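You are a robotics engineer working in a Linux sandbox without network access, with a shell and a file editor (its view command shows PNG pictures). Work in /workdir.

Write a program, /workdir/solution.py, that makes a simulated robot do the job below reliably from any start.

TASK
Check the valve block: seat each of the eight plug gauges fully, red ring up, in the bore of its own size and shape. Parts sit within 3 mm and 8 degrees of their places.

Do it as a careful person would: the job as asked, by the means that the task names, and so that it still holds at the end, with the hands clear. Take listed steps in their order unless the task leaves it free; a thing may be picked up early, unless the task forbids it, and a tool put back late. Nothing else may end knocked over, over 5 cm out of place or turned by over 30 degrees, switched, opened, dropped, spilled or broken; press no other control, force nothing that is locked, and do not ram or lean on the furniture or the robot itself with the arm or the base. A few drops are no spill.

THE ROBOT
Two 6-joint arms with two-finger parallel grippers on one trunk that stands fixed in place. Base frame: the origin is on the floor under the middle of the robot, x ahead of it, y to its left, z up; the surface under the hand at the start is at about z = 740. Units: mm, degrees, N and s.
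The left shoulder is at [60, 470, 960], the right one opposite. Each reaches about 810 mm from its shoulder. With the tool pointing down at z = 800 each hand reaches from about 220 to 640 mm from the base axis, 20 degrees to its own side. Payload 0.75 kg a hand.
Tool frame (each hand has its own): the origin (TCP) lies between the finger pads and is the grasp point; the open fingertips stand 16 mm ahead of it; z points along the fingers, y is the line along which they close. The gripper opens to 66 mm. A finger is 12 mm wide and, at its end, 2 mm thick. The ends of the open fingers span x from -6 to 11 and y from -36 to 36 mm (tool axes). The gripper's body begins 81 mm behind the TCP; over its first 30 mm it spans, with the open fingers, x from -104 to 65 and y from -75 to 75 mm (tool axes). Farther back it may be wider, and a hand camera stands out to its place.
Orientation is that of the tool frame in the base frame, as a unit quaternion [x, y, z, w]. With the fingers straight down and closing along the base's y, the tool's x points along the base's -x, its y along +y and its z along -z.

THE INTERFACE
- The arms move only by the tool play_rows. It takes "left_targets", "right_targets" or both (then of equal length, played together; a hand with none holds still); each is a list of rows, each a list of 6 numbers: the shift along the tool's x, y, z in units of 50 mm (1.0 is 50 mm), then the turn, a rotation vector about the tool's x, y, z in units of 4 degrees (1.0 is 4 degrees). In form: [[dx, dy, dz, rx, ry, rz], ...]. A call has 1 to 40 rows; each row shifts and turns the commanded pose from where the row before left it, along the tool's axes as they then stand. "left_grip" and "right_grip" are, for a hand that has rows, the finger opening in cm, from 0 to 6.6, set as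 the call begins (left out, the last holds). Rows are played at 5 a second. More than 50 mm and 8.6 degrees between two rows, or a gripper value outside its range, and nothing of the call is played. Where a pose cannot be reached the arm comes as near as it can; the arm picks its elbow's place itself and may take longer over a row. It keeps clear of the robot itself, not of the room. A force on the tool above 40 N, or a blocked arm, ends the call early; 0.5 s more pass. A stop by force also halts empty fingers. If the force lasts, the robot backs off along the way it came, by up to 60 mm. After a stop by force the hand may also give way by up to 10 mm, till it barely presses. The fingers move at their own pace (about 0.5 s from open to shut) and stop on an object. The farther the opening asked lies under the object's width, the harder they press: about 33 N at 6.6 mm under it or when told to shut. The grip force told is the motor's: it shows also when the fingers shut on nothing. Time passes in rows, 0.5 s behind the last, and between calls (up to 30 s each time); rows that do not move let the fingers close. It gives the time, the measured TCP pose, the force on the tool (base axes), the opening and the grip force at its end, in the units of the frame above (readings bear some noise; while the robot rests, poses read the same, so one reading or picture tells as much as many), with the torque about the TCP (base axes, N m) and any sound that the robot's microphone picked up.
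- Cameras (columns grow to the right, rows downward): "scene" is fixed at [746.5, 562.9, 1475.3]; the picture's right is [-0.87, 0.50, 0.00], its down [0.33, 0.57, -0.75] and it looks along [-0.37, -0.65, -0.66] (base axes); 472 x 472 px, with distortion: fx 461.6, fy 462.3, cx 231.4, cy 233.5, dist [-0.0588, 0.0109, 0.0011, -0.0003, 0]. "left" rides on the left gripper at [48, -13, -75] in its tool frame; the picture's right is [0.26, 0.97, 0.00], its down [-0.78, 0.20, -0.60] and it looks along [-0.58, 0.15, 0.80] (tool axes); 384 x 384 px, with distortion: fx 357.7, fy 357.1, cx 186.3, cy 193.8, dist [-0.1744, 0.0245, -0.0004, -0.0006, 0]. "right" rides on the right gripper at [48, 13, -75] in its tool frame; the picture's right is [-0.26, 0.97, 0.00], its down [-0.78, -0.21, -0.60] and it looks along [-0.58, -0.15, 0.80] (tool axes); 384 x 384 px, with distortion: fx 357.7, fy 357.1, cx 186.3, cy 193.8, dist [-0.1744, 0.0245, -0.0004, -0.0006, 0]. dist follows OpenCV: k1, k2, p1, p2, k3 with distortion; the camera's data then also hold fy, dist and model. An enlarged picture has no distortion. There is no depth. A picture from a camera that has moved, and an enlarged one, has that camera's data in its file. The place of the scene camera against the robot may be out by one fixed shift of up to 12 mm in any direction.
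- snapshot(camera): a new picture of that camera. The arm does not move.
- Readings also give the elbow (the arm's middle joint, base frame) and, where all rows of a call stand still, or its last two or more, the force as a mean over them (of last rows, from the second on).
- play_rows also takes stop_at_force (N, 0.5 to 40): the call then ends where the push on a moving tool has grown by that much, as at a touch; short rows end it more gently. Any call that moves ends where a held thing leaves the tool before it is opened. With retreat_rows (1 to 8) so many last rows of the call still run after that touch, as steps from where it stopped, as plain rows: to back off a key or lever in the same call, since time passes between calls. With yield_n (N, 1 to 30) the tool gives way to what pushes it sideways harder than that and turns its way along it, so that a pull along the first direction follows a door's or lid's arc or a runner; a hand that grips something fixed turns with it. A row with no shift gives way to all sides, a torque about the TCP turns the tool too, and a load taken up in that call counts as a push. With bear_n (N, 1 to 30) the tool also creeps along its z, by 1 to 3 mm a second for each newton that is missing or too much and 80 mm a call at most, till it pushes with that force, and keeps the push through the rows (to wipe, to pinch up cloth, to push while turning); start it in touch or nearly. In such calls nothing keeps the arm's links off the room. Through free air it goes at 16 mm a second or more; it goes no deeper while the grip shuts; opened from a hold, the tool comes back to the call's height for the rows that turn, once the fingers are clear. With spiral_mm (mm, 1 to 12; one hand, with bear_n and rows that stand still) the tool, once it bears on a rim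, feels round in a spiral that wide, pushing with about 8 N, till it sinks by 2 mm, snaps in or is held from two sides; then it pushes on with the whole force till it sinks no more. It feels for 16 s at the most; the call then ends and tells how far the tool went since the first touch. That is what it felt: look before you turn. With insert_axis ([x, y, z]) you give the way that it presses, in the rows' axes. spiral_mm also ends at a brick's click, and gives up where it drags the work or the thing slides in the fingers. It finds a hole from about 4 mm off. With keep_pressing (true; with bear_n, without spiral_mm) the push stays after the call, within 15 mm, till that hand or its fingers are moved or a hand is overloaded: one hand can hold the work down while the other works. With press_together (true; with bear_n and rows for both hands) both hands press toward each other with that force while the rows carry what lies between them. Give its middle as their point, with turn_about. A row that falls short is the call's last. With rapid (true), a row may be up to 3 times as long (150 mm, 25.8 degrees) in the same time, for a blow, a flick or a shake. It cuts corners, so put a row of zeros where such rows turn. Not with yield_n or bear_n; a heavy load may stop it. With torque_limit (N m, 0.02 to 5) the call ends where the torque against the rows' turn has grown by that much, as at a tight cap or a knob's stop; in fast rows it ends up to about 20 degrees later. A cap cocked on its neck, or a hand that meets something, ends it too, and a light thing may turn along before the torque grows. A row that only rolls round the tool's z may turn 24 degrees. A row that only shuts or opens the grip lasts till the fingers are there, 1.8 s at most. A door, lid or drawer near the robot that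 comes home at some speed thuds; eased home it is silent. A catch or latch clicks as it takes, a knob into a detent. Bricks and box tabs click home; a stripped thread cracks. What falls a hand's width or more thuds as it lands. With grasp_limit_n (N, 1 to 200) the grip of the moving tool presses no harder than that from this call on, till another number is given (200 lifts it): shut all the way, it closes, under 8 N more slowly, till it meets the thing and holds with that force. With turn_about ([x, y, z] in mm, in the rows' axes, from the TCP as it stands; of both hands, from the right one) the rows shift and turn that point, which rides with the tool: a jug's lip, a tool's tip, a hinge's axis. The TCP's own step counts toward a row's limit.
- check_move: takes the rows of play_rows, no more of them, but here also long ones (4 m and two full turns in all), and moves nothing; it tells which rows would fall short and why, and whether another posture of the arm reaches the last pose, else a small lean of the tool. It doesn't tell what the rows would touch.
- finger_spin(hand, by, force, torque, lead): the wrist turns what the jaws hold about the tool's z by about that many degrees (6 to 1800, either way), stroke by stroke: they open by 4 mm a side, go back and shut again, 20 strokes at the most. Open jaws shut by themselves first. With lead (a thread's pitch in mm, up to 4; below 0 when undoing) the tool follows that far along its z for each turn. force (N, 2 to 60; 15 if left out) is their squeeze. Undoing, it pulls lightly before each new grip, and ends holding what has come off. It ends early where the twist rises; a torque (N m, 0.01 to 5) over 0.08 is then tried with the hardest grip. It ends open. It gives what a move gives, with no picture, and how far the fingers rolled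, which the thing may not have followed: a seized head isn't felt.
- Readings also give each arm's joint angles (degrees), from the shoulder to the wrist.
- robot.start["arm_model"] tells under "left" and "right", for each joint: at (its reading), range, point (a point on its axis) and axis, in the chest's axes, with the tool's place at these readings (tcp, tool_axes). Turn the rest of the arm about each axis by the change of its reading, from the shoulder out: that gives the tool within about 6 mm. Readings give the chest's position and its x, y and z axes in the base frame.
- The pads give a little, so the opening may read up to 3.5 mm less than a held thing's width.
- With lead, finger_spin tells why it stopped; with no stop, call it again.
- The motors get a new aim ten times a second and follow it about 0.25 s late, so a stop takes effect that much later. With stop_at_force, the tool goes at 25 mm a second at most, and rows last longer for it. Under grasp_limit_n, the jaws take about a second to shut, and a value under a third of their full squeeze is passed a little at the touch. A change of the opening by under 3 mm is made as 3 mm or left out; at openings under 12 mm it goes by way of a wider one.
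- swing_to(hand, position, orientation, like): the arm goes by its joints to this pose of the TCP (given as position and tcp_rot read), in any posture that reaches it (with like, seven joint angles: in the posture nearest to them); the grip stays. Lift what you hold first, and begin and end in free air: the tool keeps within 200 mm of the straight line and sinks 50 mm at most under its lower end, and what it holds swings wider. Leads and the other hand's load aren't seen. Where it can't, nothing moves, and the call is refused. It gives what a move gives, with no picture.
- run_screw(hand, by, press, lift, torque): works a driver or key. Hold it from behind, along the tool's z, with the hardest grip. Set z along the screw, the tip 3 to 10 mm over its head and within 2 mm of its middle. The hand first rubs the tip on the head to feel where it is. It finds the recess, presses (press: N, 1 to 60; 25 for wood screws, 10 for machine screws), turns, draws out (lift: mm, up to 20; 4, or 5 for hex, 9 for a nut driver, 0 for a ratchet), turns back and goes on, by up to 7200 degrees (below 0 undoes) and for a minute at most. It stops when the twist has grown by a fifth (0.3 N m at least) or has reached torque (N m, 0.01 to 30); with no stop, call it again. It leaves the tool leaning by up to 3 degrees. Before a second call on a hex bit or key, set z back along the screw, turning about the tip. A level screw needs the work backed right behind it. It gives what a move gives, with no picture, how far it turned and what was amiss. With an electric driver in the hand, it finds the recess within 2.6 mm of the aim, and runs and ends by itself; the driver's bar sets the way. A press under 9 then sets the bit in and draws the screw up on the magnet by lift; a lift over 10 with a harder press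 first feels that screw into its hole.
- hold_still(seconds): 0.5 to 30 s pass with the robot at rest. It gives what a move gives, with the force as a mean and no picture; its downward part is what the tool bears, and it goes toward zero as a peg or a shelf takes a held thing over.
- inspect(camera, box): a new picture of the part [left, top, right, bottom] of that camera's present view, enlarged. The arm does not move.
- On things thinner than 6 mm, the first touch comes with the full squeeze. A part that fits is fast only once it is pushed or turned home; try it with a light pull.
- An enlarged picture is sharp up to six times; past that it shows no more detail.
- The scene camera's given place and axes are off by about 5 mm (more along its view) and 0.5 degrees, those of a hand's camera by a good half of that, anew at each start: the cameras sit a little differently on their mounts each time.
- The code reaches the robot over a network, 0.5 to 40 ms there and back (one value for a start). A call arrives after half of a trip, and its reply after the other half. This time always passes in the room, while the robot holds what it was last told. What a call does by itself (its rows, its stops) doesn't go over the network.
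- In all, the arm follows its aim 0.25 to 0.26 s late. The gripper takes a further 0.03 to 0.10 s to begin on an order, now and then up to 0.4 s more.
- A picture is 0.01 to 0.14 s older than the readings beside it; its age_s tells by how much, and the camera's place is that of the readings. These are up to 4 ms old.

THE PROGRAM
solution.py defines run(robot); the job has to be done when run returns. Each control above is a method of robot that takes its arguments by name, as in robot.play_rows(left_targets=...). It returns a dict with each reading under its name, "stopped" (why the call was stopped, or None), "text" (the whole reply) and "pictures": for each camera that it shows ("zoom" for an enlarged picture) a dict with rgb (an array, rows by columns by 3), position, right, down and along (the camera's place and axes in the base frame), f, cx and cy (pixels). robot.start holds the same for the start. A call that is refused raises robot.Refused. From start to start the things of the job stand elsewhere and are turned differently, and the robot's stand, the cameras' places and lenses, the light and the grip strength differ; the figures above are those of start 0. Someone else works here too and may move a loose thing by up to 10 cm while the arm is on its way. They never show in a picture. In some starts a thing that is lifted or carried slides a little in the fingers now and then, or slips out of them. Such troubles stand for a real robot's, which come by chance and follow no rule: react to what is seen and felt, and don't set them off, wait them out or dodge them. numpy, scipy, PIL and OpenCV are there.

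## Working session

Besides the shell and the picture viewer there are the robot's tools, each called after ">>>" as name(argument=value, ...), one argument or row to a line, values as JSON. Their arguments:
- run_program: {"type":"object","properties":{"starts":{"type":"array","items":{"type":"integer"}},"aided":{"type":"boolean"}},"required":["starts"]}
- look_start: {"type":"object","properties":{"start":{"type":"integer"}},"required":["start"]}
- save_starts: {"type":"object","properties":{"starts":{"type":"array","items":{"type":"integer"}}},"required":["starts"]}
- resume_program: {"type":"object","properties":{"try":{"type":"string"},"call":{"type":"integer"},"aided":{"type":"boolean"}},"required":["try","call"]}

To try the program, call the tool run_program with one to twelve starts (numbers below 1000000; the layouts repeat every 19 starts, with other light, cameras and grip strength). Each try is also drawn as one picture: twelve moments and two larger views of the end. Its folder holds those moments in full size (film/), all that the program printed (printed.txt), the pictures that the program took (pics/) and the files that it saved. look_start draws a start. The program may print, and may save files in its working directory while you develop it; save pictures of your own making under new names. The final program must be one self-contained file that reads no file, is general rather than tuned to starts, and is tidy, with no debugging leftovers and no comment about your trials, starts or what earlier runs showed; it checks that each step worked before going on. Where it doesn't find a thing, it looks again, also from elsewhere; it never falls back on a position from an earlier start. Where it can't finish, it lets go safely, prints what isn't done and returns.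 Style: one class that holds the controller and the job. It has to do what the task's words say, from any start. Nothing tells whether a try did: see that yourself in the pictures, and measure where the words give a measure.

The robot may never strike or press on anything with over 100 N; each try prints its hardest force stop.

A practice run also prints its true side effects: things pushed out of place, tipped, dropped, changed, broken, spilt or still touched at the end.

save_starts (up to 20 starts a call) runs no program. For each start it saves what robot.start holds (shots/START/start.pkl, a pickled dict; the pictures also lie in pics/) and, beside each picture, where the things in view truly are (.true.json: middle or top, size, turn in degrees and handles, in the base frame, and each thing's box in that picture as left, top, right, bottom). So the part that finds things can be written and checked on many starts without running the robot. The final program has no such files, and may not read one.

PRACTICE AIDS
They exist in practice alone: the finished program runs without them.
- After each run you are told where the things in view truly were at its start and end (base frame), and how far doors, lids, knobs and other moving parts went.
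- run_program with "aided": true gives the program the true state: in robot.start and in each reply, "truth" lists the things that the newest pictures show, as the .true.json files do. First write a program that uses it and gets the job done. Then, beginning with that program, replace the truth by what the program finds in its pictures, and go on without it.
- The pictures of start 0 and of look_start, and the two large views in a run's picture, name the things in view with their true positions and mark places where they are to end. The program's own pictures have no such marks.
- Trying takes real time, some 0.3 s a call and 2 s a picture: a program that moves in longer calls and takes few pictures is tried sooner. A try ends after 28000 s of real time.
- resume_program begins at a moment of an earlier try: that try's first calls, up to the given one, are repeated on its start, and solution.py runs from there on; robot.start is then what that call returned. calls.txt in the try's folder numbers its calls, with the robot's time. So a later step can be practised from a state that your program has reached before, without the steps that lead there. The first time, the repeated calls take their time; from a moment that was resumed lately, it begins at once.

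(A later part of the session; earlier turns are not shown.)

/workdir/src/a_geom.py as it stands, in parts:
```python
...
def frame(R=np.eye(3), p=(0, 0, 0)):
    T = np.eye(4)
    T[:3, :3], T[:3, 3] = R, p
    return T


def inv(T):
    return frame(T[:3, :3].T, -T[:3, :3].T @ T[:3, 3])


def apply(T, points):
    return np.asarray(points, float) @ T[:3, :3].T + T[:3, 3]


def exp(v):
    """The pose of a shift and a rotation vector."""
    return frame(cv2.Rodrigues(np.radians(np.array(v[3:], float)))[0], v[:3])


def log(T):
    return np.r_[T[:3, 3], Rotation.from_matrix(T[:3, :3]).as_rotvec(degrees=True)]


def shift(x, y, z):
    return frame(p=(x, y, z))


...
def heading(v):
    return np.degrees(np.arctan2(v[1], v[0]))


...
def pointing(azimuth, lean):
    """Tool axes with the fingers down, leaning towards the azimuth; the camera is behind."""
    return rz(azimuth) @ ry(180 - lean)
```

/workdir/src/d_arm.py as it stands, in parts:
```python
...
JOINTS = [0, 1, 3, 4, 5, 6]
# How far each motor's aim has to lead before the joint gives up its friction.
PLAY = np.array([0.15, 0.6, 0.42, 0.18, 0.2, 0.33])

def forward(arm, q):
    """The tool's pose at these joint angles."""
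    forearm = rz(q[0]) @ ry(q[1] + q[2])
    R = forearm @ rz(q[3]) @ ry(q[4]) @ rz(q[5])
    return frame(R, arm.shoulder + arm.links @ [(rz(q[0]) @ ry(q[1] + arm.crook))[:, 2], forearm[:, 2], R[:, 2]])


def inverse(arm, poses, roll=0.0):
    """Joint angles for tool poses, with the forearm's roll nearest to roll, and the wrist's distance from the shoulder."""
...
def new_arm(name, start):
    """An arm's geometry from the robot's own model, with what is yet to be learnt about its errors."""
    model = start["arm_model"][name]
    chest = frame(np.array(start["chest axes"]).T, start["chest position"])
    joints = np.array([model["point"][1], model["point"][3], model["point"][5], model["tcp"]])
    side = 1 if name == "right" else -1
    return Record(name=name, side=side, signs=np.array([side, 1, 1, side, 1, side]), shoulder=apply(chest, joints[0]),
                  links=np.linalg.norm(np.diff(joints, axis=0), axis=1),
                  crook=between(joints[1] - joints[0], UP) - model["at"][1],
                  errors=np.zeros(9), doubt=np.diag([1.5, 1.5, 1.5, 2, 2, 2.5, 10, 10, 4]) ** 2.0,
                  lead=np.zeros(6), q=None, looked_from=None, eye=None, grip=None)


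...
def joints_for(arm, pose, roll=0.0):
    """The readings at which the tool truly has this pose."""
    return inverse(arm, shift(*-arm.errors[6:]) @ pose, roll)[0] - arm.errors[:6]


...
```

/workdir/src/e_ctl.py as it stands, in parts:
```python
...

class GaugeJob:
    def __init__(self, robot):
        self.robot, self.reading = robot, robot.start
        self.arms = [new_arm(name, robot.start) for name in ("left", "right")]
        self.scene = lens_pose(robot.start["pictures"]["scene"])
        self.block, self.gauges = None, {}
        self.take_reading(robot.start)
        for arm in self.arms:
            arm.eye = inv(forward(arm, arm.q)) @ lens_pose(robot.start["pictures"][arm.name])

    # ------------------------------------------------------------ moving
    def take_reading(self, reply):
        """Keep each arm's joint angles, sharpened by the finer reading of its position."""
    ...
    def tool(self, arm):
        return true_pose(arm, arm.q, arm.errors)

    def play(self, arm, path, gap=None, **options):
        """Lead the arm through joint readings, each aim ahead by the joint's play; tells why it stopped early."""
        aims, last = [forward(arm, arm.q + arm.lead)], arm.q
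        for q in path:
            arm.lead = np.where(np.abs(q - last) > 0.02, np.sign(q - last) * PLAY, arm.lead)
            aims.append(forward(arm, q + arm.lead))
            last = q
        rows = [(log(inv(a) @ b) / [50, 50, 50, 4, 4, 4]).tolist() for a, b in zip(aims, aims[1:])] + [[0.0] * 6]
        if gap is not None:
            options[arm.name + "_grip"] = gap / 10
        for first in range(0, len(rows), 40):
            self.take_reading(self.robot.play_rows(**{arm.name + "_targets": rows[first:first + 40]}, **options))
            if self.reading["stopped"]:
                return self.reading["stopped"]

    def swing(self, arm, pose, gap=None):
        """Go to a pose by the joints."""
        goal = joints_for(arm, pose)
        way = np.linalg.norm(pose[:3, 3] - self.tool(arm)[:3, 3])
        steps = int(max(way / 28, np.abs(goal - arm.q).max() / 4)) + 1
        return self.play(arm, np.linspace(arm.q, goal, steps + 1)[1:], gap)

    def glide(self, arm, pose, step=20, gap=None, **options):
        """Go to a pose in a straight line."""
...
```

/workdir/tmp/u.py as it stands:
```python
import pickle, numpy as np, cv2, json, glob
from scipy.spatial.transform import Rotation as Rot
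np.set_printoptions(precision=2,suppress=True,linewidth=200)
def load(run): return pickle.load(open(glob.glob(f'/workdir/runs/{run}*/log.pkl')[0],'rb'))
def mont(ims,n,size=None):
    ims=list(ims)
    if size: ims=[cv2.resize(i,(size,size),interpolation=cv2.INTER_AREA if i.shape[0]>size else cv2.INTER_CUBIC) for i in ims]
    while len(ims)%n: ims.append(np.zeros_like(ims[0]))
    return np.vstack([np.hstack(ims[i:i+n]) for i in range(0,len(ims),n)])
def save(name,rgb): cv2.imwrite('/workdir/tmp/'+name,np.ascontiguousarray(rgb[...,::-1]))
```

View /workdir/tmp/z.png

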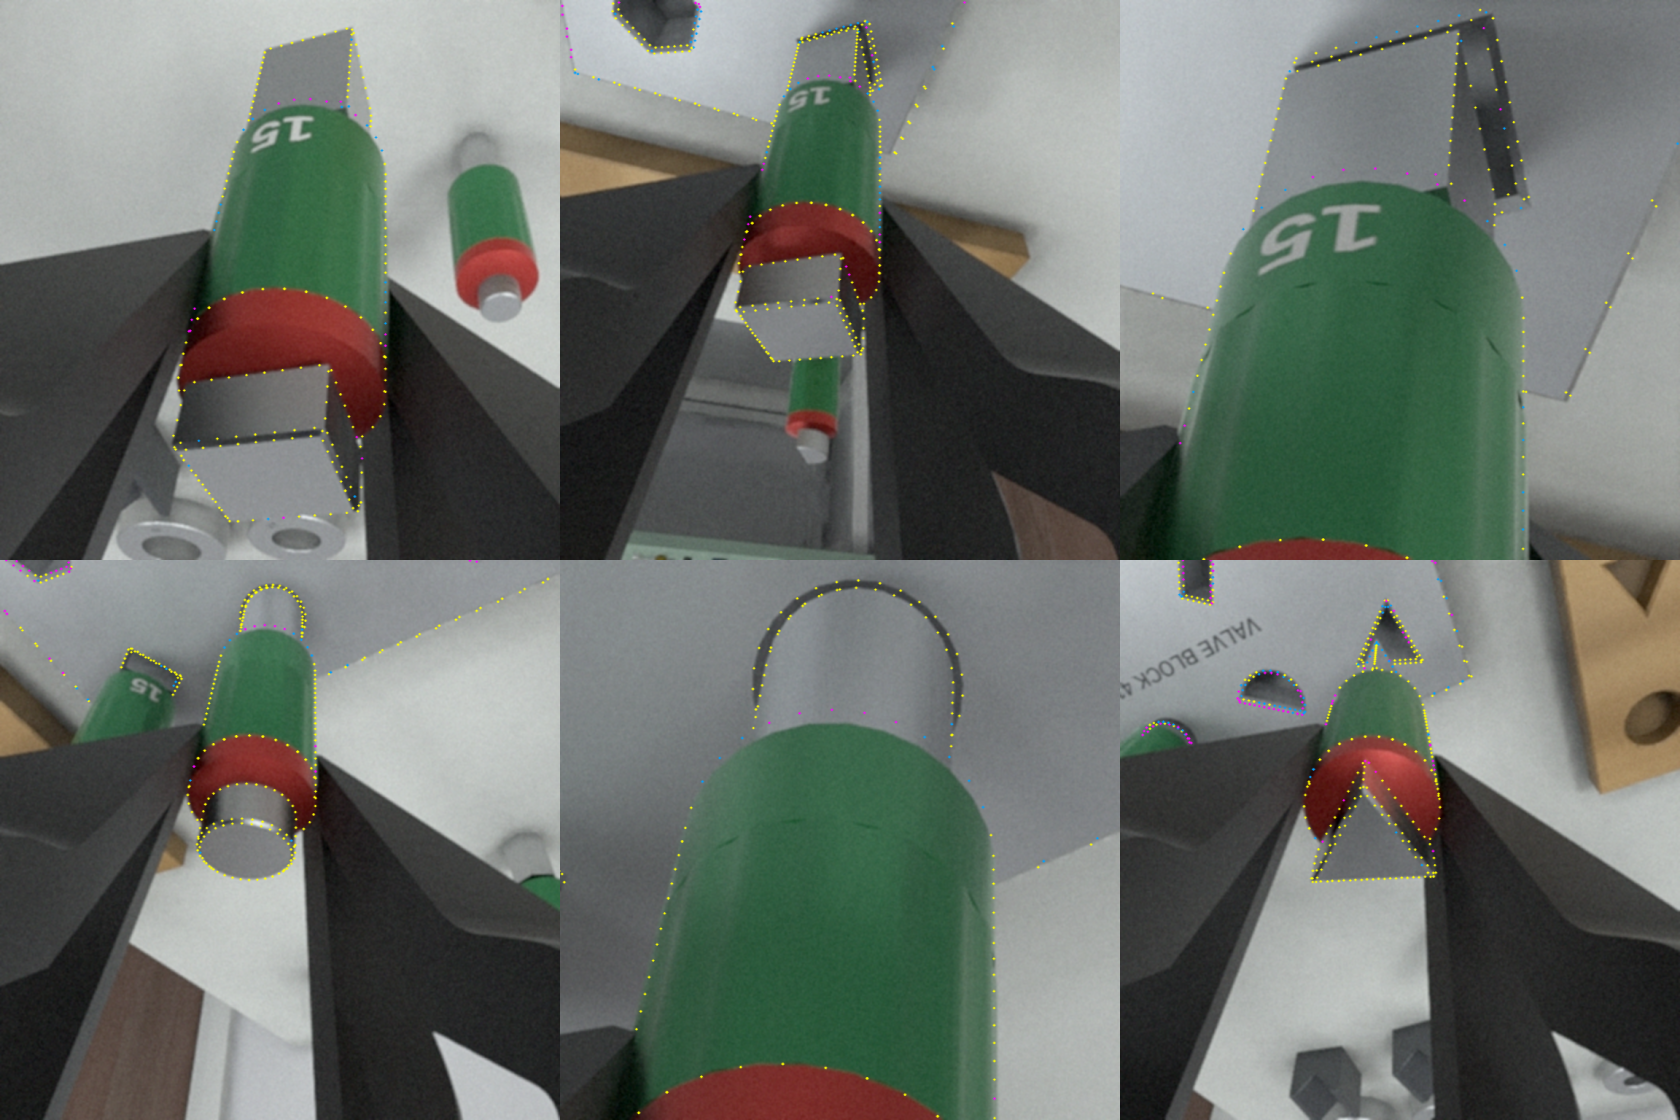

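```bash
cd /workdir/src; cat > ../tmp/exp2.py <<'EOF'
import pickle
np.set_printoptions(precision=2,suppress=True,linewidth=220)
def run(robot):
    j=GaugeJob(robot); arm=j.arms[0]; LOG=[]
    j.swing(j.arms[1],frame(pointing(10,0),(330,-400,1000)))
    P=np.array([480,80,900.]); T=frame(pointing(heading(P-arm.shoulder)+10,15),P)
    j.swing(arm,shift(0,0,40)@T); j.glide(arm,T); cm=[arm.q+arm.lead]
    def cmd(tag,path):
        Ts=[forward(arm,c) for c in [cm[0]]+list(path)]; cm[0]=path[-1]
        r=robot.play_rows(left_targets=[(log(inv(a)@b)/[50,50,50,4,4,4]).tolist() for a,b in zip(Ts,Ts[1:])]); j.take_reading(r)
        LOG.append((tag,cm[0].copy(),np.array(r['left_joint angles'])[JOINTS]*arm.signs,np.array(r['left_position']),np.array(r['left_tcp_rot']),arm.q.copy(),r['left_force']))
    for i in range(4): cmd('still',[cm[0]])
    for k in range(6):
        e=np.eye(6)[k]; c0=cm[0]; st=.1 if k in(1,2) else .06
        cmd('pre%d'%k,[c0-2*e]); cmd('pre%d'%k,[c0])
        for i in list(range(1,7))+list(range(5,-13,-1)): cmd('j%d'%k,[c0+st*i*e])
        cmd('post',[c0])
    c0=cm[0]; up=joints_for(arm,shift(0,0,25)@forward(arm,c0))-c0+[1,0,0,1,0,1]
    for n in (1,2,4,8):
        for i in range(4):
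            cmd('up',[c0+up]); cmd('rep%d'%n,[c0+up*(1-(m+1)/n) for m in range(n)])
    pickle.dump(LOG,open('log.pkl','wb'))
EOF
cat a_geom.py b_model.py c_vision.py d_arm.py e_ctl.py ../tmp/exp2.py > ../solution.py
```

```text
(no output)
```

>>> run_program(
  starts=[2],
  aided=true,
)

```text
start 2: the program ran to its end; ended at 165 s after 201 calls; force stops 0; side effects: none; picture: runs/013_start2/film.png
truly, at the start (base frame, mm): square plug gauge middle [359.0, 18.0, 781.0], turned 136.0 degrees; small round plug gauge middle [433.0, 222.0, 781.0], turned -54.0 degrees; triangle plug gauge middle [314.0, 104.0, 781.0], turned 8.0 degrees; large round plug gauge middle [347.0, -78.0, 781.0], turned 60.0 degrees; medium round plug gauge middle [599.0, -217.0, 781.0], turned -86.0 degrees; flat plug gauge middle [292.0, 11.0, 781.0], turned 73.0 degrees; hexagon plug gauge middle [598.0, -57.0, 781.0], turned 22.0 degrees; half round plug gauge middle [558.0, 13.0, 781.0], turned -43.0 degrees; gauge holder middle [458.0, -167.0, 748.0], turned -90.0 degrees; gauge holder middle [458.0, 143.0, 748.0], turned -90.0 degrees; valve block middle [448.0, -12.0, 753.0], turned -90.0 degrees; brown mailer right inner wall middle [390.0, 370.0, 741.0], turned to 0.0 degrees (shut 90.0, open 0.0); brown mailer right wall top middle [390.0, 397.0, 741.0], turned to 0.0 degrees (shut 90.0, open 0.0); gauge block case middle [553.0, 328.0, 752.0], turned -4.0 degrees; brown mailer right front ear middle [314.0, 430.0, 741.0], turned to -0.0 degrees (shut 90.0, open 0.0); brown mailer right outer wall middle [390.0, 425.0, 741.0], turned to -0.0 degrees (shut 90.0, open 0.0)
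truly, at the end (base frame, mm): square plug gauge middle [359.0, 18.0, 781.0], turned 136.0 degrees; small round plug gauge middle [433.0, 222.0, 781.0], turned -54.0 degrees; triangle plug gauge middle [314.0, 104.0, 781.0], turned 8.0 degrees; medium round plug gauge middle [599.0, -217.0, 781.0], turned -86.0 degrees; flat plug gauge middle [292.0, 11.0, 781.0], turned 73.0 degrees; hexagon plug gauge middle [598.0, -57.0, 781.0], turned 22.0 degrees; half round plug gauge middle [558.0, 13.0, 781.0], turned -43.0 degrees; gauge holder middle [458.0, 143.0, 748.0], turned -90.0 degrees; valve block middle [448.0, -12.0, 753.0], turned -90.0 degrees; gauge block case middle [553.0, 328.0, 752.0], turned -4.0 degrees; gauge holder middle [458.0, -167.0, 748.0], turned -90.0 degrees; vee block middle [758.0, -32.0, 757.0], turned -86.0 degrees; brown mailer right inner wall middle [390.0, 370.0, 741.0], turned to 0.0 degrees (shut 90.0, open 0.0); brown mailer right wall top middle [390.0, 397.0, 741.0], turned to 0.0 degrees (shut 90.0, open 0.0); brown mailer right back ear middle [466.0, 430.0, 741.0], turned to 0.0 degrees (shut 90.0, open 0.0); vee block middle [763.0, -122.0, 757.0], turned -97.0 degrees
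truly, parts that move: brown mailer right inner wall turns from 90 (shut) to 0 (open) degrees: 0 at the start, 0 to 0 on the way, 0 at the end; brown mailer right wall top turns from 90 (shut) to 0 (open) degrees: 0 at the start, 0 to 0 on the way, 0 at the end; brown mailer right front ear turns from 90 (shut) to 0 (open) degrees: -0 at the start, -0 to -0 on the way, -0 at the end; brown mailer right outer wall turns from 90 (shut) to 0 (open) degrees: -0 at the start, -0 to -0 on the way, -0 at the end; brown mailer right back ear turns from 90 (shut) to 0 (open) degrees: 0 at the start, 0 to 0 on the way, 0 at the end
```

```bash
cd /workdir/tmp; python3 -c "
from u import *
L=load('013_start2')
for e in L[:4]: print(e[0],e[2],e[3],e[4])
np.set_printoptions(precision=1,linewidth=250)
for k in range(6):
    E=[e for e in L if e[0]=='j%d'%k]; e0=[e for e in L if e[0]=='pre%d'%k][-1]
    Q=np.array([e[2]-e0[2] for e in E])
    print('joint',k); print(' cmd',' '.join('%3d'%round(100*(e[1][k]-e0[1][k])) for e in E))
    for m in range(6):
        if np.abs(Q[:,m]).max()>.05: print(' q%d '%m,' '.join('%3d'%round(100*v) for v in Q[:,m]))
    print(' |p|',' '.join('%3d'%round(10*np.linalg.norm(e[3]-e0[3])) for e in E))
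for e in L:
    if e[0].startswith('rep'): print(e[0],e[2]-e[1],e[3])
"
```

```text
still [-43.9  37.8  65.5   3.4  62.  -12.4] [480.   79.5 898.4] [ 0.28  0.95 -0.04  0.12]
still [-43.9  37.8  65.5   3.4  62.  -12.4] [479.9  79.6 898.2] [ 0.28  0.95 -0.04  0.12]
still [-43.9  37.8  65.6   3.4  62.  -12.4] [479.9  79.7 898. ] [ 0.28  0.95 -0.04  0.12]
still [-43.9  37.8  65.6   3.4  62.  -12.4] [479.9  79.8 897.8] [ 0.28  0.95 -0.04  0.12]
joint 0
 cmd   6  12  18  24  30  36  30  24  18  12   6   0  -6 -12 -18 -24 -30 -36 -42 -48 -54 -60 -66 -72
 q0   10  10  10  10  20  20  20  20  20  20  20  20  20  20  20  20  20  20  10   0   0 -10 -10 -20
 q1    0   0   0  10  10  10  10  10  10  10  10  10  10  10  10  10  10  10  10  10  10  10  10  10
 q2    0   0   0   0  10  10  10  10  10  10  10  10  10  10  10  10  10  10  10  10  10  10  10  10
 q3    0 -20 -20 -30 -30 -30 -30 -30 -30 -20 -20 -20 -20 -10 -10 -10   0   0   0  10  10  10  10  10
 q4    0   0   0 -10 -10 -10 -10 -10 -10 -10 -10 -10 -10 -10 -10 -20 -20 -20 -20 -20 -20 -20 -20 -20
 q5    0   0   0   0   0   0   0   0   0   0   0   0   0   0 -10 -10 -20 -20 -20 -20 -20 -20 -20 -40
 |p|   6   2   4   4  13  14  16  16  17  19  20  20  20  21  21  20  22  22  16  11  12  18  19  28
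joint 1
 cmd  10  20  30  40  50  60  50  40  30  20  10   0 -10 -20 -30 -40 -50 -60 -70 -80 -90 -100 -110 -120
 q1   20  40  40  70  70  70  70  70  70  80  80  80  80  80  80  80  80  80  80  70  70  70  70  70
 q2    0   0   0   0   0   0   0   0 -10 -10 -20 -30 -30 -40 -30 -40 -50 -50 -50 -50 -50 -50 -50 -50
 q3    0   0   0   0   0   0   0   0   0   0   0 -20 -20 -20 -10 -10 -10 -10 -30 -30 -20 -20 -20 -20
 q4  -20 -10 -10 -10 -10 -20 -20 -20   0  20  40  20  20  20  10  20  40  50  10  10  10  10  20  40
 q5    0   0   0   0   0   0   0  10   0  10  10  10  10  10  10  10  10  10  10  10  10  10  10  10
 |p|  17  37  37  66  66  67  70  71  71  73  67  58  58  58  56  56  54  52  48  46  46  44  43  43
joint 2
 cmd  10  20  30  40  50  60  50  40  30  20  10   0 -10 -20 -30 -40 -50 -60 -70 -80 -90 -100 -110 -120
 q1    0   0   0   0   0  10  10  10  10  10  10  10  10  10  10  10  10  10  10  10  10  10  10  20
 q2   30  90  90  90 120 130 130 130 130 130 130 120 120 100  60  50  50  50  50  40  20 -10 -10 -20
 q3    0   0   0   0   0   0   0   0   0   0  10  10  10  10  10 -10   0  10  10  10  10  10 -10 -10
 q4  -10 -50 -40 -40 -50 -50 -50 -30 -20 -20 -50 -40 -40 -20  10 -20 -10 -40 -40 -40 -10  10 -20 -40
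 |p|  27  63  67  68  84  95  97 103 107 106  94  92  91  85  60  48  51  44  45  44  32  18  12  16
joint 3
 cmd   6  12  18  24  30  36  30  24  18  12   6   0  -6 -12 -18 -24 -30 -36 -42 -48 -54 -60 -66 -72
 q0    0   0   0   0   0   0   0   0   0   0  10  10   0   0  10  10  10  10  10  10  10  10  10  10
 q3   40  40  40  40  40  40  50  50  50  50  50  50  50  30  30  30   0   0   0   0   0 -30 -30 -30
 q4   20  20  20  20  20  20  20  20  20  20  30  40  40   0   0   0  10  10  10  10  10  10  10  10
 |p|  13  13  14  15  15  16  17  17  17  17  18  19  18   9   9   9   2   1   0   1   1  10  10  11
joint 4
 cmd   6  12  18  24  30  36  30  24  18  12   6   0  -6 -12 -18 -24 -30 -36 -42 -48 -54 -60 -66 -72
 q0    0   0   0   0   0   0   0   0   0   0   0 -10 -10 -10 -10 -10 -10 -10 -10 -10 -10 -10   0   0
 q1    0   0   0   0   0   0   0   0  10  10  10  10  10  10  10  10  10  10  10  10  10  10  10  10
 q2   20  20  30  30  30  20  20  20  20 -30 -30 -30 -30 -30 -30 -20 -30   0  10  10  10  10  10  10
 q3    0   0   0   0   0   0   0   0   0   0  20  20  20  20  20  20  20   0   0   0   0   0   0   0
 q4    0   0   0  90  90  90  90  90  90 110  50  50  50  50  50  50  50 -30 -30 -30 -30 -30 -20 -20
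 |p|  13  16  16  43  42  42  40  38  38  26  10   9   8   7   7   7   6  10   9   8   8   8   6   6
joint 5
 cmd   6  12  18  24  30  36  30  24  18  12   6   0  -6 -12 -18 -24 -30 -36 -42 -48 -54 -60 -66 -72
 q2   10  10  10  10  10  10  10  10  10  10  10  10  10  10   0   0   0   0  10  10  10  10  10  10
 q3    0   0   0   0   0   0   0   0   0   0   0   0  10  10  10  10  10   0   0   0   0   0   0   0
 q4    0   0  10  10  10  10  10  10  10  10  10  10  30  40  40  40  40   0 -10 -10 -10 -10 -10 -10
 q5    0   0  20  20  20  20  20  20  20  20  30  30  30  30  30  30  30  20  10  10  10  10  10  10
 |p|   1   2   5   5   5   5   5   5   6   7   7   7  17  19  19  16  16   4   5   5   6   6   6   6
rep1 [ 0.5 -0.4 -0.6  0.6  0.1 -0.2] [487.   84.6 898.4]
rep1 [ 0.5 -0.5 -0.1  0.4 -0.   0. ] [485.5  85.7 896.9]
rep1 [ 0.6 -0.8 -0.1  0.5 -0.3  0.2] [486.9  85.4 899.6]
rep1 [ 0.7 -0.7 -0.5  0.5 -0.   0.3] [487.9  86.  901.1]
rep2 [ 0.5 -0.5 -0.7  0.4  0.1  0.3] [486.9  83.8 900.3]
rep2 [ 0.5 -0.5 -0.   0.2 -0.4  0.3] [485.7  84.4 896.5]
rep2 [ 0.5 -0.3 -0.8  0.3 -0.   0.4] [487.2  83.6 898.7]
rep2 [ 0.7 -0.3 -0.6  0.3 -0.1  0.4] [488.   85.3 898. ]
rep4 [ 0.7 -0.4 -0.1  0.3 -0.3  0.5] [486.7  85.9 895.6]
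rep4 [ 0.6 -0.4 -0.5  0.2 -0.1  0.3] [486.7  84.2 898. ]
rep4 [ 0.6 -0.4 -0.9  0.3  0.3  0.3] [487.3  84.3 899.9]
rep4 [ 0.6 -0.3 -1.2  0.2  0.5  0.6] [487.6  83.9 900.6]
rep8 [ 0.5 -0.4 -0.4  0.5 -0.1  0. ] [486.4  84.6 897.7]
rep8 [ 0.5 -0.4 -0.4  0.4 -0.   0.1] [486.5  84.7 897.4]
rep8 [ 0.5 -0.3 -0.6  0.6 -0.1 -0.1] [487.   83.6 898.5]
rep8 [ 0.6 -0.4 -0.4  0.6 -0.   0. ] [486.9  85.7 897.8]
```

```bash
cd /workdir/src; cat > ../tmp/exp2.py <<'EOF'
import pickle
np.set_printoptions(precision=2,suppress=True,linewidth=220)
def run(robot):
    j=GaugeJob(robot); arm=j.arms[0]; LOG=[]
    j.swing(j.arms[1],frame(pointing(10,0),(330,-400,1000)))
    P=np.array([420,120,900.]); T=frame(pointing(heading(P-arm.shoulder),0),P)
    j.swing(arm,shift(0,0,40)@T); j.glide(arm,T)
    def cmd(tag,rows,**k):
        r=robot.play_rows(left_targets=(np.array(rows,float)/[50,50,50,4,4,4]).tolist(),**k); j.take_reading(r)
        LOG.append((tag,arm.q.copy(),log(inv(T)@j.tool(arm))))
    e=np.eye(6)
    for i in range(16): cmd('tiny',[e[2]*.02*(-1)**i])
    for i in range(30): cmd('z',[e[2]*.3])
    for i in range(30): cmd('x',[e[0]*.3])
    for i in range(30): cmd('y',[e[1]*.3])
    for i in range(16): cmd('z2',[e[2]*2])
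    cmd('up',[e[2]*-45]); cmd('dn',[e[2]*15])
    for i in range(16): cmd('zslow',[e[2]*.25]*8)
    cmd('up',[e[2]*-45]); cmd('dn',[e[2]*15])
    for i in range(16): cmd('zforce',[e[2]*2],stop_at_force=30)
    pickle.dump(LOG,open('log.pkl','wb'))
EOF
cat a_geom.py b_model.py c_vision.py d_arm.py e_ctl.py ../tmp/exp2.py > ../solution.py
```

```text
(no output)
```

>>> run_program(
  starts=[2],
  aided=true,
)

```text
start 2: the program ran to its end; ended at 148 s after 161 calls; force stops 0; side effects: none; picture: runs/014_start2/film.png
truly, at the start (base frame, mm): square plug gauge middle [359.0, 18.0, 781.0], turned 136.0 degrees; small round plug gauge middle [433.0, 222.0, 781.0], turned -54.0 degrees; triangle plug gauge middle [314.0, 104.0, 781.0], turned 8.0 degrees; large round plug gauge middle [347.0, -78.0, 781.0], turned 60.0 degrees; medium round plug gauge middle [599.0, -217.0, 781.0], turned -86.0 degrees; flat plug gauge middle [292.0, 11.0, 781.0], turned 73.0 degrees; hexagon plug gauge middle [598.0, -57.0, 781.0], turned 22.0 degrees; half round plug gauge middle [558.0, 13.0, 781.0], turned -43.0 degrees; gauge holder middle [458.0, -167.0, 748.0], turned -90.0 degrees; gauge holder middle [458.0, 143.0, 748.0], turned -90.0 degrees; valve block middle [448.0, -12.0, 753.0], turned -90.0 degrees; brown mailer right inner wall middle [390.0, 370.0, 741.0], turned to 0.0 degrees (shut 90.0, open 0.0); brown mailer right wall top middle [390.0, 397.0, 741.0], turned to 0.0 degrees (shut 90.0, open 0.0); gauge block case middle [553.0, 328.0, 752.0], turned -4.0 degrees; brown mailer right front ear middle [314.0, 430.0, 741.0], turned to -0.0 degrees (shut 90.0, open 0.0); brown mailer right outer wall middle [390.0, 425.0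, 741.0], turned to -0.0 degrees (shut 90.0, open 0.0)
truly, at the end (base frame, mm): square plug gauge middle [359.0, 18.0, 781.0], turned 136.0 degrees; small round plug gauge middle [433.0, 222.0, 781.0], turned -54.0 degrees; triangle plug gauge middle [314.0, 104.0, 781.0], turned 8.0 degrees; large round plug gauge middle [347.0, -78.0, 781.0], turned 60.0 degrees; medium round plug gauge middle [599.0, -217.0, 781.0], turned -86.0 degrees; hexagon plug gauge middle [598.0, -57.0, 781.0], turned 22.0 degrees; half round plug gauge middle [558.0, 13.0, 781.0], turned -43.0 degrees; gauge holder middle [458.0, 143.0, 748.0], turned -90.0 degrees; valve block middle [448.0, -12.0, 753.0], turned -90.0 degrees; gauge block case middle [553.0, 328.0, 752.0], turned -4.0 degrees; brown mailer right inner wall middle [390.0, 370.0, 741.0], turned to 0.0 degrees (shut 90.0, open 0.0); brown mailer right wall top middle [390.0, 397.0, 741.0], turned to 0.0 degrees (shut 90.0, open 0.0); brown mailer right outer wall middle [390.0, 425.0, 741.0], turned to -0.0 degrees (shut 90.0, open 0.0); brown mailer right back ear middle [466.0, 430.0, 741.0], turned to 0.0 degrees (shut 90.0, open 0.0); gauge holder middle [458.0, -167.0, 748.0], turned -90.0 degrees; brown mailer right front ear middle [314.0, 430.0, 741.0], turned to -0.0 degrees (shut 90.0, open 0.0)
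truly, parts that move: brown mailer right inner wall turns from 90 (shut) to 0 (open) degrees: 0 at the start, 0 to 0 on the way, 0 at the end; brown mailer right wall top turns from 90 (shut) to 0 (open) degrees: 0 at the start, 0 to 0 on the way, 0 at the end; brown mailer right front ear turns from 90 (shut) to 0 (open) degrees: -0 at the start, -0 to -0 on the way, -0 at the end; brown mailer right outer wall turns from 90 (shut) to 0 (open) degrees: -0 at the start, -0 to -0 on the way, -0 at the end; brown mailer right back ear turns from 90 (shut) to 0 (open) degrees: 0 at the start, 0 to 0 on the way, 0 at the end
```

```bash
cd /workdir/tmp; python3 -c "
from u import *
L=load('014_start2')
for t in ('tiny','z','x','y','z2','zslow','zforce'):
    E=[e for e in L if e[0]==t]; X=np.array([e[2] for e in E]); X-=X[0]; Q=np.array([e[1] for e in E]); Q-=Q[0]; print(t)
    for m,n in enumerate('xyz'): print(' ',n,' '.join('%3d'%round(10*v) for v in X[:,m]))
    if t in('tiny','z2'):
      for m in range(6): print(' q%d'%m,' '.join('%3d'%round(100*v) for v in Q[:,m]))
"
```

```text
tiny
  x   0   1   1   2   3   4   3   4   3   4   6   6   6   7   8  10
  y   0   1   3   4   4   4   3   4   4   4   6   7   7   7   7   7
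  z   0   2   4   6   7   9  10  12  13  15  17  18  19  21  22  24
 q0   0   1   3   4   4   4   0   2   2   2   4   4   4   5   5   5
 q1   0   2   5   6   4   6   8  10  11  12  14  12  13  15  14  15
 q2   0   1   0   1   6   7   6   7   6   8  10  14  15  16  19  21
 q3   0   0   1   1   1   2  10   7   7   7   8   8   8   8   8   8
 q4   0   0   2   2   0   0  -2  -2  -4  -3  -2  -6  -6  -6  -8  -7
 q5   0   0   0   0   0   0   0   0   0   0   0   0   0   0   0   0
z
  x   0   0   1  -5  -8  -6  -7  -7  -6  -7 -10  -9   3   5   6   6   4   4   2   2   2   1   1   2   2   1   1   1   1   1
  y   0   0   1   1   3   3   4   4   6   7   7   6   8   8   9   9   9   9   9   9   9   8   9   9   9  12  13  13  13  13
  z   0   1   2   3   4   6   7   9  11  12  15  17  35  37  39  40  40  41  43  44  45  53  54  56  57  67  68  69  71  72
x
  x   0   1   1   3   3   4   4  21  24  25  26  33  33  40  42  57  58  58  59  59  63  69  73  74  79  80  88  90  91 100
  y   0  -1   0   0   0   1   1   0   2   2   2   5   5   3   3   4   5   6   5   4   4   4   2   3   5   6   4   3   4   4
  z   0   8  10  11  12  14  15  34  42  43  44  52  52  69  70  83  83  83  83  90  92  98 107 107 113 113 123 124 123 118
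y
  x   0   1   2   2   4   4   4   4   4   5   5   6   6   6   6   6   6   6   7   9   9  13  11  11  11  10  10  10  10  10
  y   0   1   1   1   1   3   3   4   4   6   8   9  10  12  16  19  19  21  23  36  36  39  41  43  44  45  52  59  59  60
  z   0   1   1   0   0  -2  -2  -3  -4  -5  -6  -7  -6  -7  -8 -11 -12 -13 -14 -14 -15 -16 -17 -18 -19 -20 -22 -23 -23 -24
z2
  x   0 -13 -23 -23 -23 -21 -16 -15 -16 -24 -28 -26 -23 -22 -26 -29
  y   0   0   0   1   2   5   4   6   8   7   9   7   9   7  10   9
  z   0   0  -1  16  20  39  54  70  83 101 117 135 154 183 195 211
 q0   0   0  -1   1   2   5   4   6   8   7  10   9  10   9  11  10
 q1   0   1   0   1  -1   4   0   4  15  37  50  64  74  99 110 124
 q2   0  -3  -2  30  42  71 109 134 141 140 150 162 183 198 204 212
 q3   0   0   0   0   1   2   2   2   3   3   0  -1   0   0   0   0
 q4   0 -33 -61 -110 -128 -171 -210 -248 -267 -298 -330 -350 -380 -411 -437 -466
 q5   0   0   0   0   0   0   0   0   0   0   0   0   0   0   0   0
zslow
  x   0  14  12   6   8  11   4   5   3   4   1   3   3   5   1   5
  y   0  -1   1   4   6   7   9   9   9  10  10  10  12  13  14  14
  z   0  26  31  34  48  51  61  80  93  98 116 130 143 172 187 212
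zforce
  x   0  -7 -10  -8 -12  -6 -10 -12 -18 -11 -13  -5  -4  -6  -6 -10
  y   0   1   0  -1   1   0   1   1   1   3   1   2   1   3   2   0
  z   0  -2  11  31  49  64  79  96 119 144 160 188 206 223 251 268
```

```bash
cd /workdir/src; python3 - <<'EOF'
s=open('e_ctl.py').read()
old=s[s.index("        aims, last = [forward(arm, arm.q + arm.lead)], arm.q"):s.index("    def swing(")]
new='''        begin, lead = arm.q, np.clip(arm.aim - arm.q, -PLAY, PLAY)
        aims = [forward(arm, begin + lead)]
        for last, q in zip([begin, *path], path):
            lead = np.clip(lead + self.K * (q - last), -PLAY, PLAY)
            aims.append(forward(arm, q + lead))
        rows = [(log(inv(a) @ b) / [50, 50, 50, 4, 4, 4]).tolist() for a, b in zip(aims, aims[1:])] + [[0.0] * 6]
        if gap is not None:
            options[arm.name + "_grip"] = gap / 10
        for first in range(0, len(rows), 40):
            self.take_reading(self.robot.play_rows(**{arm.name + "_targets": rows[first:first + 40]}, **options))
            if self.reading["stopped"]:
                break
        arm.aim = np.where(np.abs(arm.q - begin) > 0.5, arm.q, path[-1]) + lead
        return self.reading["stopped"]

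'''
s=s.replace(old,new).replace("class GaugeJob:\n","class GaugeJob:\n    K=4\n").replace("            arm.eye = inv(forward","            arm.aim = arm.q\n            arm.eye = inv(forward")
open('e_ctl.py','w').write(s)
s=open('d_arm.py').read()
s=s.replace("[0.15, 0.6, 0.42, 0.18, 0.2, 0.33]","[0.22, 0.6, 0.3, 0.15, 0.2, 0.33]").replace("lead=np.zeros(6), q=None","q=None, aim=None, gap=None")
open('d_arm.py','w').write(s)
EOF
cat > ../tmp/exp2.py <<'EOF'
import pickle
np.set_printoptions(precision=2,suppress=True,linewidth=220)
def run(robot):
    j=GaugeJob(robot); arm=j.arms[0]; LOG=[]; rng=np.random.default_rng(0)
    j.swing(j.arms[1],frame(pointing(10,0),(330,-400,1000)))
    for P,lean in (([420,120,900],0),([480,70,900],15),([500,30,900],30)):
      for K in (0,1.5,5):
        j.K=K
        for i in range(8):
            p=np.array(P,float)+rng.uniform(-10,10,3)*[1,1,0]; T=frame(pointing(heading(p-arm.shoulder)+rng.uniform(-25,25),lean),p)
            tip=inv(T)[:3,:3]@[0,0,-65]
            err=lambda z: apply(j.tool(arm),tip)-apply(shift(0,0,z)@T,tip)
            j.swing(arm,shift(0,0,45)@T@shift(40,0,0)); E=[]
            for z in (22,10,3): j.glide(arm,shift(0,0,z)@T,6); E.append(err(z))
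            n=0
            while np.hypot(*err(3)[:2])>.7 and n<5:
                z=min(3,err(0)[2]); j.glide(arm,shift(0,0,max(z,2))@T); n+=1
            E.append(err(3)); j.glide(arm,shift(0,0,-2)@T,2); E.append(err(-2))
            LOG.append((lean,K,n,np.array(E)))
    pickle.dump(LOG,open('log.pkl','wb'))
EOF
cat a_geom.py b_model.py c_vision.py d_arm.py e_ctl.py ../tmp/exp2.py > ../solution.py
```

```text
(no output)
```

>>> run_program(
  starts=[2],
  aided=true,
)

```text
start 2: the program ran to its end; ended at 777 s after 571 calls; force stops 0; side effects: none; picture: runs/015_start2/film.png
truly, at the start (base frame, mm): square plug gauge middle [359.0, 18.0, 781.0], turned 136.0 degrees; small round plug gauge middle [433.0, 222.0, 781.0], turned -54.0 degrees; triangle plug gauge middle [314.0, 104.0, 781.0], turned 8.0 degrees; large round plug gauge middle [347.0, -78.0, 781.0], turned 60.0 degrees; medium round plug gauge middle [599.0, -217.0, 781.0], turned -86.0 degrees; flat plug gauge middle [292.0, 11.0, 781.0], turned 73.0 degrees; hexagon plug gauge middle [598.0, -57.0, 781.0], turned 22.0 degrees; half round plug gauge middle [558.0, 13.0, 781.0], turned -43.0 degrees; gauge holder middle [458.0, -167.0, 748.0], turned -90.0 degrees; gauge holder middle [458.0, 143.0, 748.0], turned -90.0 degrees; valve block middle [448.0, -12.0, 753.0], turned -90.0 degrees; brown mailer right inner wall middle [390.0, 370.0, 741.0], turned to 0.0 degrees (shut 90.0, open 0.0); brown mailer right wall top middle [390.0, 397.0, 741.0], turned to 0.0 degrees (shut 90.0, open 0.0); gauge block case middle [553.0, 328.0, 752.0], turned -4.0 degrees; brown mailer right front ear middle [314.0, 430.0, 741.0], turned to -0.0 degrees (shut 90.0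, open 0.0); brown mailer right outer wall middle [390.0, 425.0, 741.0], turned to -0.0 degrees (shut 90.0, open 0.0)
truly, at the end (base frame, mm): square plug gauge middle [359.0, 18.0, 781.0], turned 136.0 degrees; small round plug gauge middle [433.0, 222.0, 781.0], turned -54.0 degrees; triangle plug gauge middle [314.0, 104.0, 781.0], turned 8.0 degrees; large round plug gauge middle [347.0, -78.0, 781.0], turned 60.0 degrees; medium round plug gauge middle [599.0, -217.0, 781.0], turned -86.0 degrees; flat plug gauge middle [292.0, 11.0, 781.0], turned 73.0 degrees; hexagon plug gauge middle [598.0, -57.0, 781.0], turned 22.0 degrees; half round plug gauge middle [558.0, 13.0, 781.0], turned -43.0 degrees; valve block middle [448.0, -12.0, 753.0], turned -90.0 degrees; gauge holder middle [458.0, 143.0, 748.0], turned -90.0 degrees; gauge holder middle [458.0, -167.0, 748.0], turned -90.0 degrees; vee block middle [758.0, -32.0, 757.0], turned -86.0 degrees; gauge block case middle [553.0, 328.0, 752.0], turned -4.0 degrees; vee block middle [763.0, -122.0, 757.0], turned -97.0 degrees; setting ring middle [851.0, 29.0, 748.0], turned -86.0 degrees; setting ring middle [857.0, 108.0, 747.0], turned -104.0 degrees
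truly, parts that move: brown mailer right inner wall turns from 90 (shut) to 0 (open) degrees: 0 at the start, 0 to 0 on the way, 0 at the end; brown mailer right wall top turns from 90 (shut) to 0 (open) degrees: 0 at the start, 0 to 0 on the way, 0 at the end; brown mailer right front ear turns from 90 (shut) to 0 (open) degrees: -0 at the start, -0 to -0 on the way, -0 at the end; brown mailer right outer wall turns from 90 (shut) to 0 (open) degrees: -0 at the start, -0 to -0 on the way, -0 at the end; brown mailer right back ear turns from 90 (shut) to 0 (open) degrees: 0 at the start, 0 to 0 on the way, 0 at the end
```

```bash
cd /workdir/tmp; python3 -c "
from u import *
L=load('015_start2')
for lean in (0,15,30):
  for K in (0,1.5,5):
    E=[e for e in L if e[0]==lean and e[1]==K]; X=np.array([e[3] for e in E]); r=np.hypot(X[...,0],X[...,1])
    print(lean,K,'n',[e[2] for e in E],'rms',np.sqrt((r**2).mean(0)),'z',np.sqrt((X[...,2]**2).mean(0)),'last',np.round(r[:,-1],1))
"
```

```text
0 0 n [4, 5, 1, 5, 2, 5, 0, 3] rms [5.19 3.77 2.72 1.64 1.42] z [6.26 3.95 1.98 2.54 1.29] last [2.  2.2 1.5 1.3 0.4 1.1 1.2 0.8]
0 1.5 n [5, 4, 5, 4, 4, 0, 4, 5] rms [3.17 3.71 1.51 1.14 1.61] z [1.16 1.65 1.2  1.59 1.97] last [1.6 1.7 2.7 0.5 1.2 0.9 1.9 1.1]
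0 5 n [5, 0, 5, 3, 5, 1, 0, 0] rms [2.62 3.16 0.83 1.36 1.36] z [0.76 1.42 0.88 1.18 1.01] last [0.3 2.6 1.1 0.9 0.3 2.3 0.5 0.3]
15 0 n [5, 1, 1, 5, 5, 5, 0, 5] rms [5.39 3.39 1.92 1.6  2.57] z [9.9  4.01 0.94 1.53 1.9 ] last [4.7 1.6 2.9 0.9 1.  2.2 1.5 3.2]
15 1.5 n [5, 0, 0, 1, 0, 5, 4, 5] rms [3.69 3.41 1.25 1.31 2.56] z [1.23 2.24 1.42 1.42 2.1 ] last [4.8 2.8 0.5 0.8 1.  3.6 2.2 1.4]
15 5 n [5, 0, 0, 5, 1, 0, 0, 5] rms [3.14 3.08 0.95 1.45 1.65] z [0.94 2.18 1.28 1.2  1.52] last [1.6 1.6 0.9 2.5 1.4 1.6 0.7 2.1]
30 0 n [5, 5, 0, 5, 4, 2, 5, 5] rms [5.47 3.08 3.31 1.5  2.25] z [9.81 3.85 3.71 2.31 2.9 ] last [2.4 4.4 0.7 2.1 0.2 2.2 1.8 1.8]
30 1.5 n [5, 5, 5, 5, 5, 5, 0, 0] rms [3.38 3.41 1.82 1.44 2.91] z [1.13 2.31 1.24 1.42 3.33] last [4.3 4.1 2.4 1.8 2.1 2.6 2.2 2.7]
30 5 n [5, 2, 0, 0, 1, 0, 1, 2] rms [4.08 3.14 1.58 1.17 1.76] z [0.72 2.5  1.01 1.5  1.78] last [2.2 2.3 1.7 1.1 0.8 1.4 1.9 2.2]
```

```bash
cd /workdir/src; python3 - <<'EOF'
s=open('../tmp/exp2.py').read()
s=s.replace("    j.swing(j.arms[1]","""    C=[forward(arm,arm.q)]; RAW=[]; orig=robot.play_rows
    class W:
        start=robot.start
        def play_rows(self,**k):
            r=orig(**k)
            if 'left_targets' in k:
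                for row in k['left_targets']: C[0]=C[0]@exp(np.array(row)*[50,50,50,4,4,4])
                j.take_reading(r); RAW.append((inverse(arm,C[0])[0],arm.q.copy(),np.array(r['left_force']),len(k['left_targets'])))
            return r
    j.robot=W()
    j.swing(j.arms[1]""").replace("(0,1.5,5)","(5,)").replace("range(8)","range(6)").replace("pickle.dump(LOG,","pickle.dump((LOG,RAW),")
open('../tmp/exp2.py','w').write(s)
EOF
cat a_geom.py b_model.py c_vision.py d_arm.py e_ctl.py ../tmp/exp2.py > ../solution.py
```

```text
(no output)
```

>>> run_program(
  starts=[2],
  aided=true,
)

```text
start 2: the program ran to its end; ended at 196 s after 146 calls; force stops 0; side effects: none; picture: runs/016_start2/film.png
truly, at the start (base frame, mm): square plug gauge middle [359.0, 18.0, 781.0], turned 136.0 degrees; small round plug gauge middle [433.0, 222.0, 781.0], turned -54.0 degrees; triangle plug gauge middle [314.0, 104.0, 781.0], turned 8.0 degrees; large round plug gauge middle [347.0, -78.0, 781.0], turned 60.0 degrees; medium round plug gauge middle [599.0, -217.0, 781.0], turned -86.0 degrees; flat plug gauge middle [292.0, 11.0, 781.0], turned 73.0 degrees; hexagon plug gauge middle [598.0, -57.0, 781.0], turned 22.0 degrees; half round plug gauge middle [558.0, 13.0, 781.0], turned -43.0 degrees; gauge holder middle [458.0, -167.0, 748.0], turned -90.0 degrees; gauge holder middle [458.0, 143.0, 748.0], turned -90.0 degrees; valve block middle [448.0, -12.0, 753.0], turned -90.0 degrees; brown mailer right inner wall middle [390.0, 370.0, 741.0], turned to 0.0 degrees (shut 90.0, open 0.0); brown mailer right wall top middle [390.0, 397.0, 741.0], turned to 0.0 degrees (shut 90.0, open 0.0); gauge block case middle [553.0, 328.0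, 752.0], turned -4.0 degrees; brown mailer right front ear middle [314.0, 430.0, 741.0], turned to -0.0 degrees (shut 90.0, open 0.0); brown mailer right outer wall middle [390.0, 425.0, 741.0], turned to -0.0 degrees (shut 90.0, open 0.0)
truly, at the end (base frame, mm): square plug gauge middle [359.0, 18.0, 781.0], turned 136.0 degrees; small round plug gauge middle [433.0, 222.0, 781.0], turned -54.0 degrees; triangle plug gauge middle [314.0, 104.0, 781.0], turned 8.0 degrees; large round plug gauge middle [347.0, -78.0, 781.0], turned 60.0 degrees; medium round plug gauge middle [599.0, -217.0, 781.0], turned -86.0 degrees; flat plug gauge middle [292.0, 11.0, 781.0], turned 73.0 degrees; hexagon plug gauge middle [598.0, -57.0, 781.0], turned 22.0 degrees; half round plug gauge middle [558.0, 13.0, 781.0], turned -43.0 degrees; valve block middle [448.0, -12.0, 753.0], turned -90.0 degrees; gauge holder middle [458.0, 143.0, 748.0], turned -90.0 degrees; gauge holder middle [458.0, -167.0, 748.0], turned -90.0 degrees; vee block middle [758.0, -32.0, 757.0], turned -86.0 degrees; vee block middle [763.0, -122.0, 757.0], turned -97.0 degrees; gauge block case middle [553.0, 328.0, 752.0], turned -4.0 degrees; setting ring middle [851.0, 29.0, 748.0], turned -86.0 degrees; brown mailer right inner wall middle [390.0, 370.0, 741.0], turned to 0.0 degrees (shut 90.0, open 0.0)
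truly, parts that move: brown mailer right inner wall turns from 90 (shut) to 0 (open) degrees: 0 at the start, 0 to 0 on the way, 0 at the end; brown mailer right wall top turns from 90 (shut) to 0 (open) degrees: 0 at the start, 0 to 0 on the way, 0 at the end; brown mailer right front ear turns from 90 (shut) to 0 (open) degrees: -0 at the start, -0 to -0 on the way, -0 at the end; brown mailer right outer wall turns from 90 (shut) to 0 (open) degrees: -0 at the start, -0 to -0 on the way, -0 at the end; brown mailer right back ear turns from 90 (shut) to 0 (open) degrees: 0 at the start, 0 to 0 on the way, 0 at the end
```

```bash
cd /workdir/tmp; python3 -c "
from u import *
L,R=load('016_start2'); print(len(R))
f=lambda v:' '.join('%5.2f'%x for x in v)
for i in list(range(8,24))+list(range(len(R)-22,len(R))):
    print(R[i][3],'dq',f(np.clip(R[i][1]-R[i-1][1],-9,9)),'| c-q',f(R[i][0]-R[i][1]))
"
```

```text
145
11 dq  0.14 -9.00  9.00  0.18  1.73 -9.00 | c-q  0.33 -0.97  0.46  0.03 -0.11 -0.34
9 dq  1.12  8.91 -9.00 -0.29  1.24  1.20 | c-q  0.42  0.13 -0.01  0.11 -0.34  0.26
3 dq  0.18  0.47  1.17  0.09 -2.41  0.10 | c-q  0.31  0.15  0.90  0.32 -0.51 -0.29
3 dq -0.02  0.14  1.76 -0.01 -1.57  0.00 | c-q -0.11  0.40  0.22  0.33  0.16 -0.58
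2 dq  0.01  0.41 -0.71  0.00  1.13 -0.40 | c-q -0.21  0.30 -0.26  0.33 -0.05 -0.35
2 dq -0.02  0.04  0.02  0.19 -1.10  0.30 | c-q -0.30 -0.44  0.46  0.15  0.03  0.00
2 dq -0.05 -0.01  0.14 -0.28  0.66  0.00 | c-q -0.33 -0.93  0.43  0.12  0.27 -0.45
2 dq -0.01 -0.00 -0.01  0.20 -0.11 -0.10 | c-q -0.34 -1.07  0.28  0.23 -0.19 -0.56
2 dq -0.04 -0.04  0.02 -0.11 -0.01  0.00 | c-q -0.33 -1.18  0.18  0.05 -0.24 -0.41
3 dq -0.00 -0.04  0.54  0.14 -0.95 -0.10 | c-q -0.20 -0.39  0.27 -0.03  0.02 -0.16
11 dq  1.22 -9.00  7.91 -0.13  2.99  9.00 | c-q  0.58 -0.67  0.17 -0.04  0.13  0.21
9 dq -1.14  8.69 -8.67 -0.07  0.15 -1.80 | c-q -0.29  0.65 -0.97  0.08  0.50 -0.57
3 dq -0.37  1.09 -0.02  0.07 -1.23 -0.30 | c-q -0.35  0.25  0.51  0.28 -0.28 -0.41
3 dq -0.16  0.07  1.75  0.12 -1.93  0.10 | c-q -0.26  0.16  0.35  0.17  0.17  0.15
2 dq  0.03 -0.01  0.20 -0.19  0.80  0.20 | c-q  0.15  0.08 -0.18  0.06  0.05  0.01
2 dq -0.00 -0.01 -0.42  0.20 -0.61 -0.20 | c-q  0.21  0.06 -0.08  0.17 -0.25 -0.45
3 dq -0.00 -0.03  0.07 -0.00 -0.02  0.40 | c-q  0.16 -0.19  0.10 -0.20 -0.20  0.39
12 dq -5.95 -8.40  9.00  9.00 -5.38 -9.00 | c-q -0.34 -1.44  0.64  0.42 -0.19 -0.70
7 dq  0.10  7.13 -9.00 -0.20  5.21  0.50 | c-q  0.32 -0.03 -0.16 -0.01 -0.09  0.02
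4 dq  0.15  1.19  0.02 -0.11 -1.66 -0.30 | c-q  0.37 -0.31  1.29  0.17 -0.89 -0.49
3 dq  0.02  0.14  1.35  0.00 -1.47  0.00 | c-q  0.39 -0.31  1.42  0.47 -0.86 -0.10
2 dq  0.00  0.01  0.28  0.50 -0.02  0.00 | c-q  0.42 -0.45  1.31  0.15 -0.75  0.07
2 dq  0.02  0.04  0.44 -0.40 -0.68  0.30 | c-q  0.42 -0.32  0.73 -0.07 -0.30 -0.17
2 dq  0.16  0.07  0.06 -0.11 -0.22  0.00 | c-q  0.26 -0.12  0.56  0.37 -0.11 -0.88
9 dq -4.37 -7.69  8.76  9.00  4.24 -9.00 | c-q -0.49 -1.39  0.83  0.48 -0.17 -0.71
7 dq  0.84  6.17 -9.00 -1.61  3.00  3.50 | c-q  0.48  0.13 -0.35 -0.20  0.03  0.57
4 dq  0.49  1.29  0.23  0.13 -1.34  0.00 | c-q  0.50 -0.14  0.52  0.08 -0.52 -0.14
2 dq  0.02  0.11  0.24  0.08 -0.88 -0.20 | c-q  0.50 -0.12  1.21  0.27 -0.81 -0.47
2 dq  0.04  0.08  1.01  0.21 -0.78 -0.30 | c-q  0.43 -0.18  0.88  0.24 -0.31 -0.49
3 dq  0.02  0.08  0.31  0.30 -0.39 -0.50 | c-q  0.12  0.05  0.69  0.13 -0.15 -0.31
3 dq -1.87 -5.77  5.69  0.28  1.08 -0.30 | c-q -0.29 -1.63  1.03  0.16 -0.24 -0.79
7 dq  1.26  6.04 -9.00 -2.49  4.08  3.60 | c-q  0.27  0.02  0.07  0.24 -0.57 -0.15
4 dq  0.14  1.25  0.26  0.89 -2.42 -0.70 | c-q  0.22 -0.06  1.04  0.39 -0.53 -0.82
3 dq  0.02  0.22  1.49  0.41 -1.01 -0.90 | c-q -0.14 -0.00  0.67  0.05 -0.12 -0.30
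2 dq -0.01  0.01  0.09 -0.41  0.17  0.80 | c-q -0.25  0.08 -0.28  0.16  0.37  0.03
2 dq  0.01  0.21 -0.61  0.20  0.49 -0.10 | c-q -0.33 -0.04 -0.01  0.25 -0.03 -0.86
2 dq -0.04  0.02  0.06 -0.41 -0.24 -0.30 | c-q -0.37 -0.82  0.79  0.37 -0.19 -0.80
3 dq -0.03 -0.00  0.24  0.62 -0.33 -0.60 | c-q -0.38 -0.31  1.12  0.20 -0.58 -0.42
```

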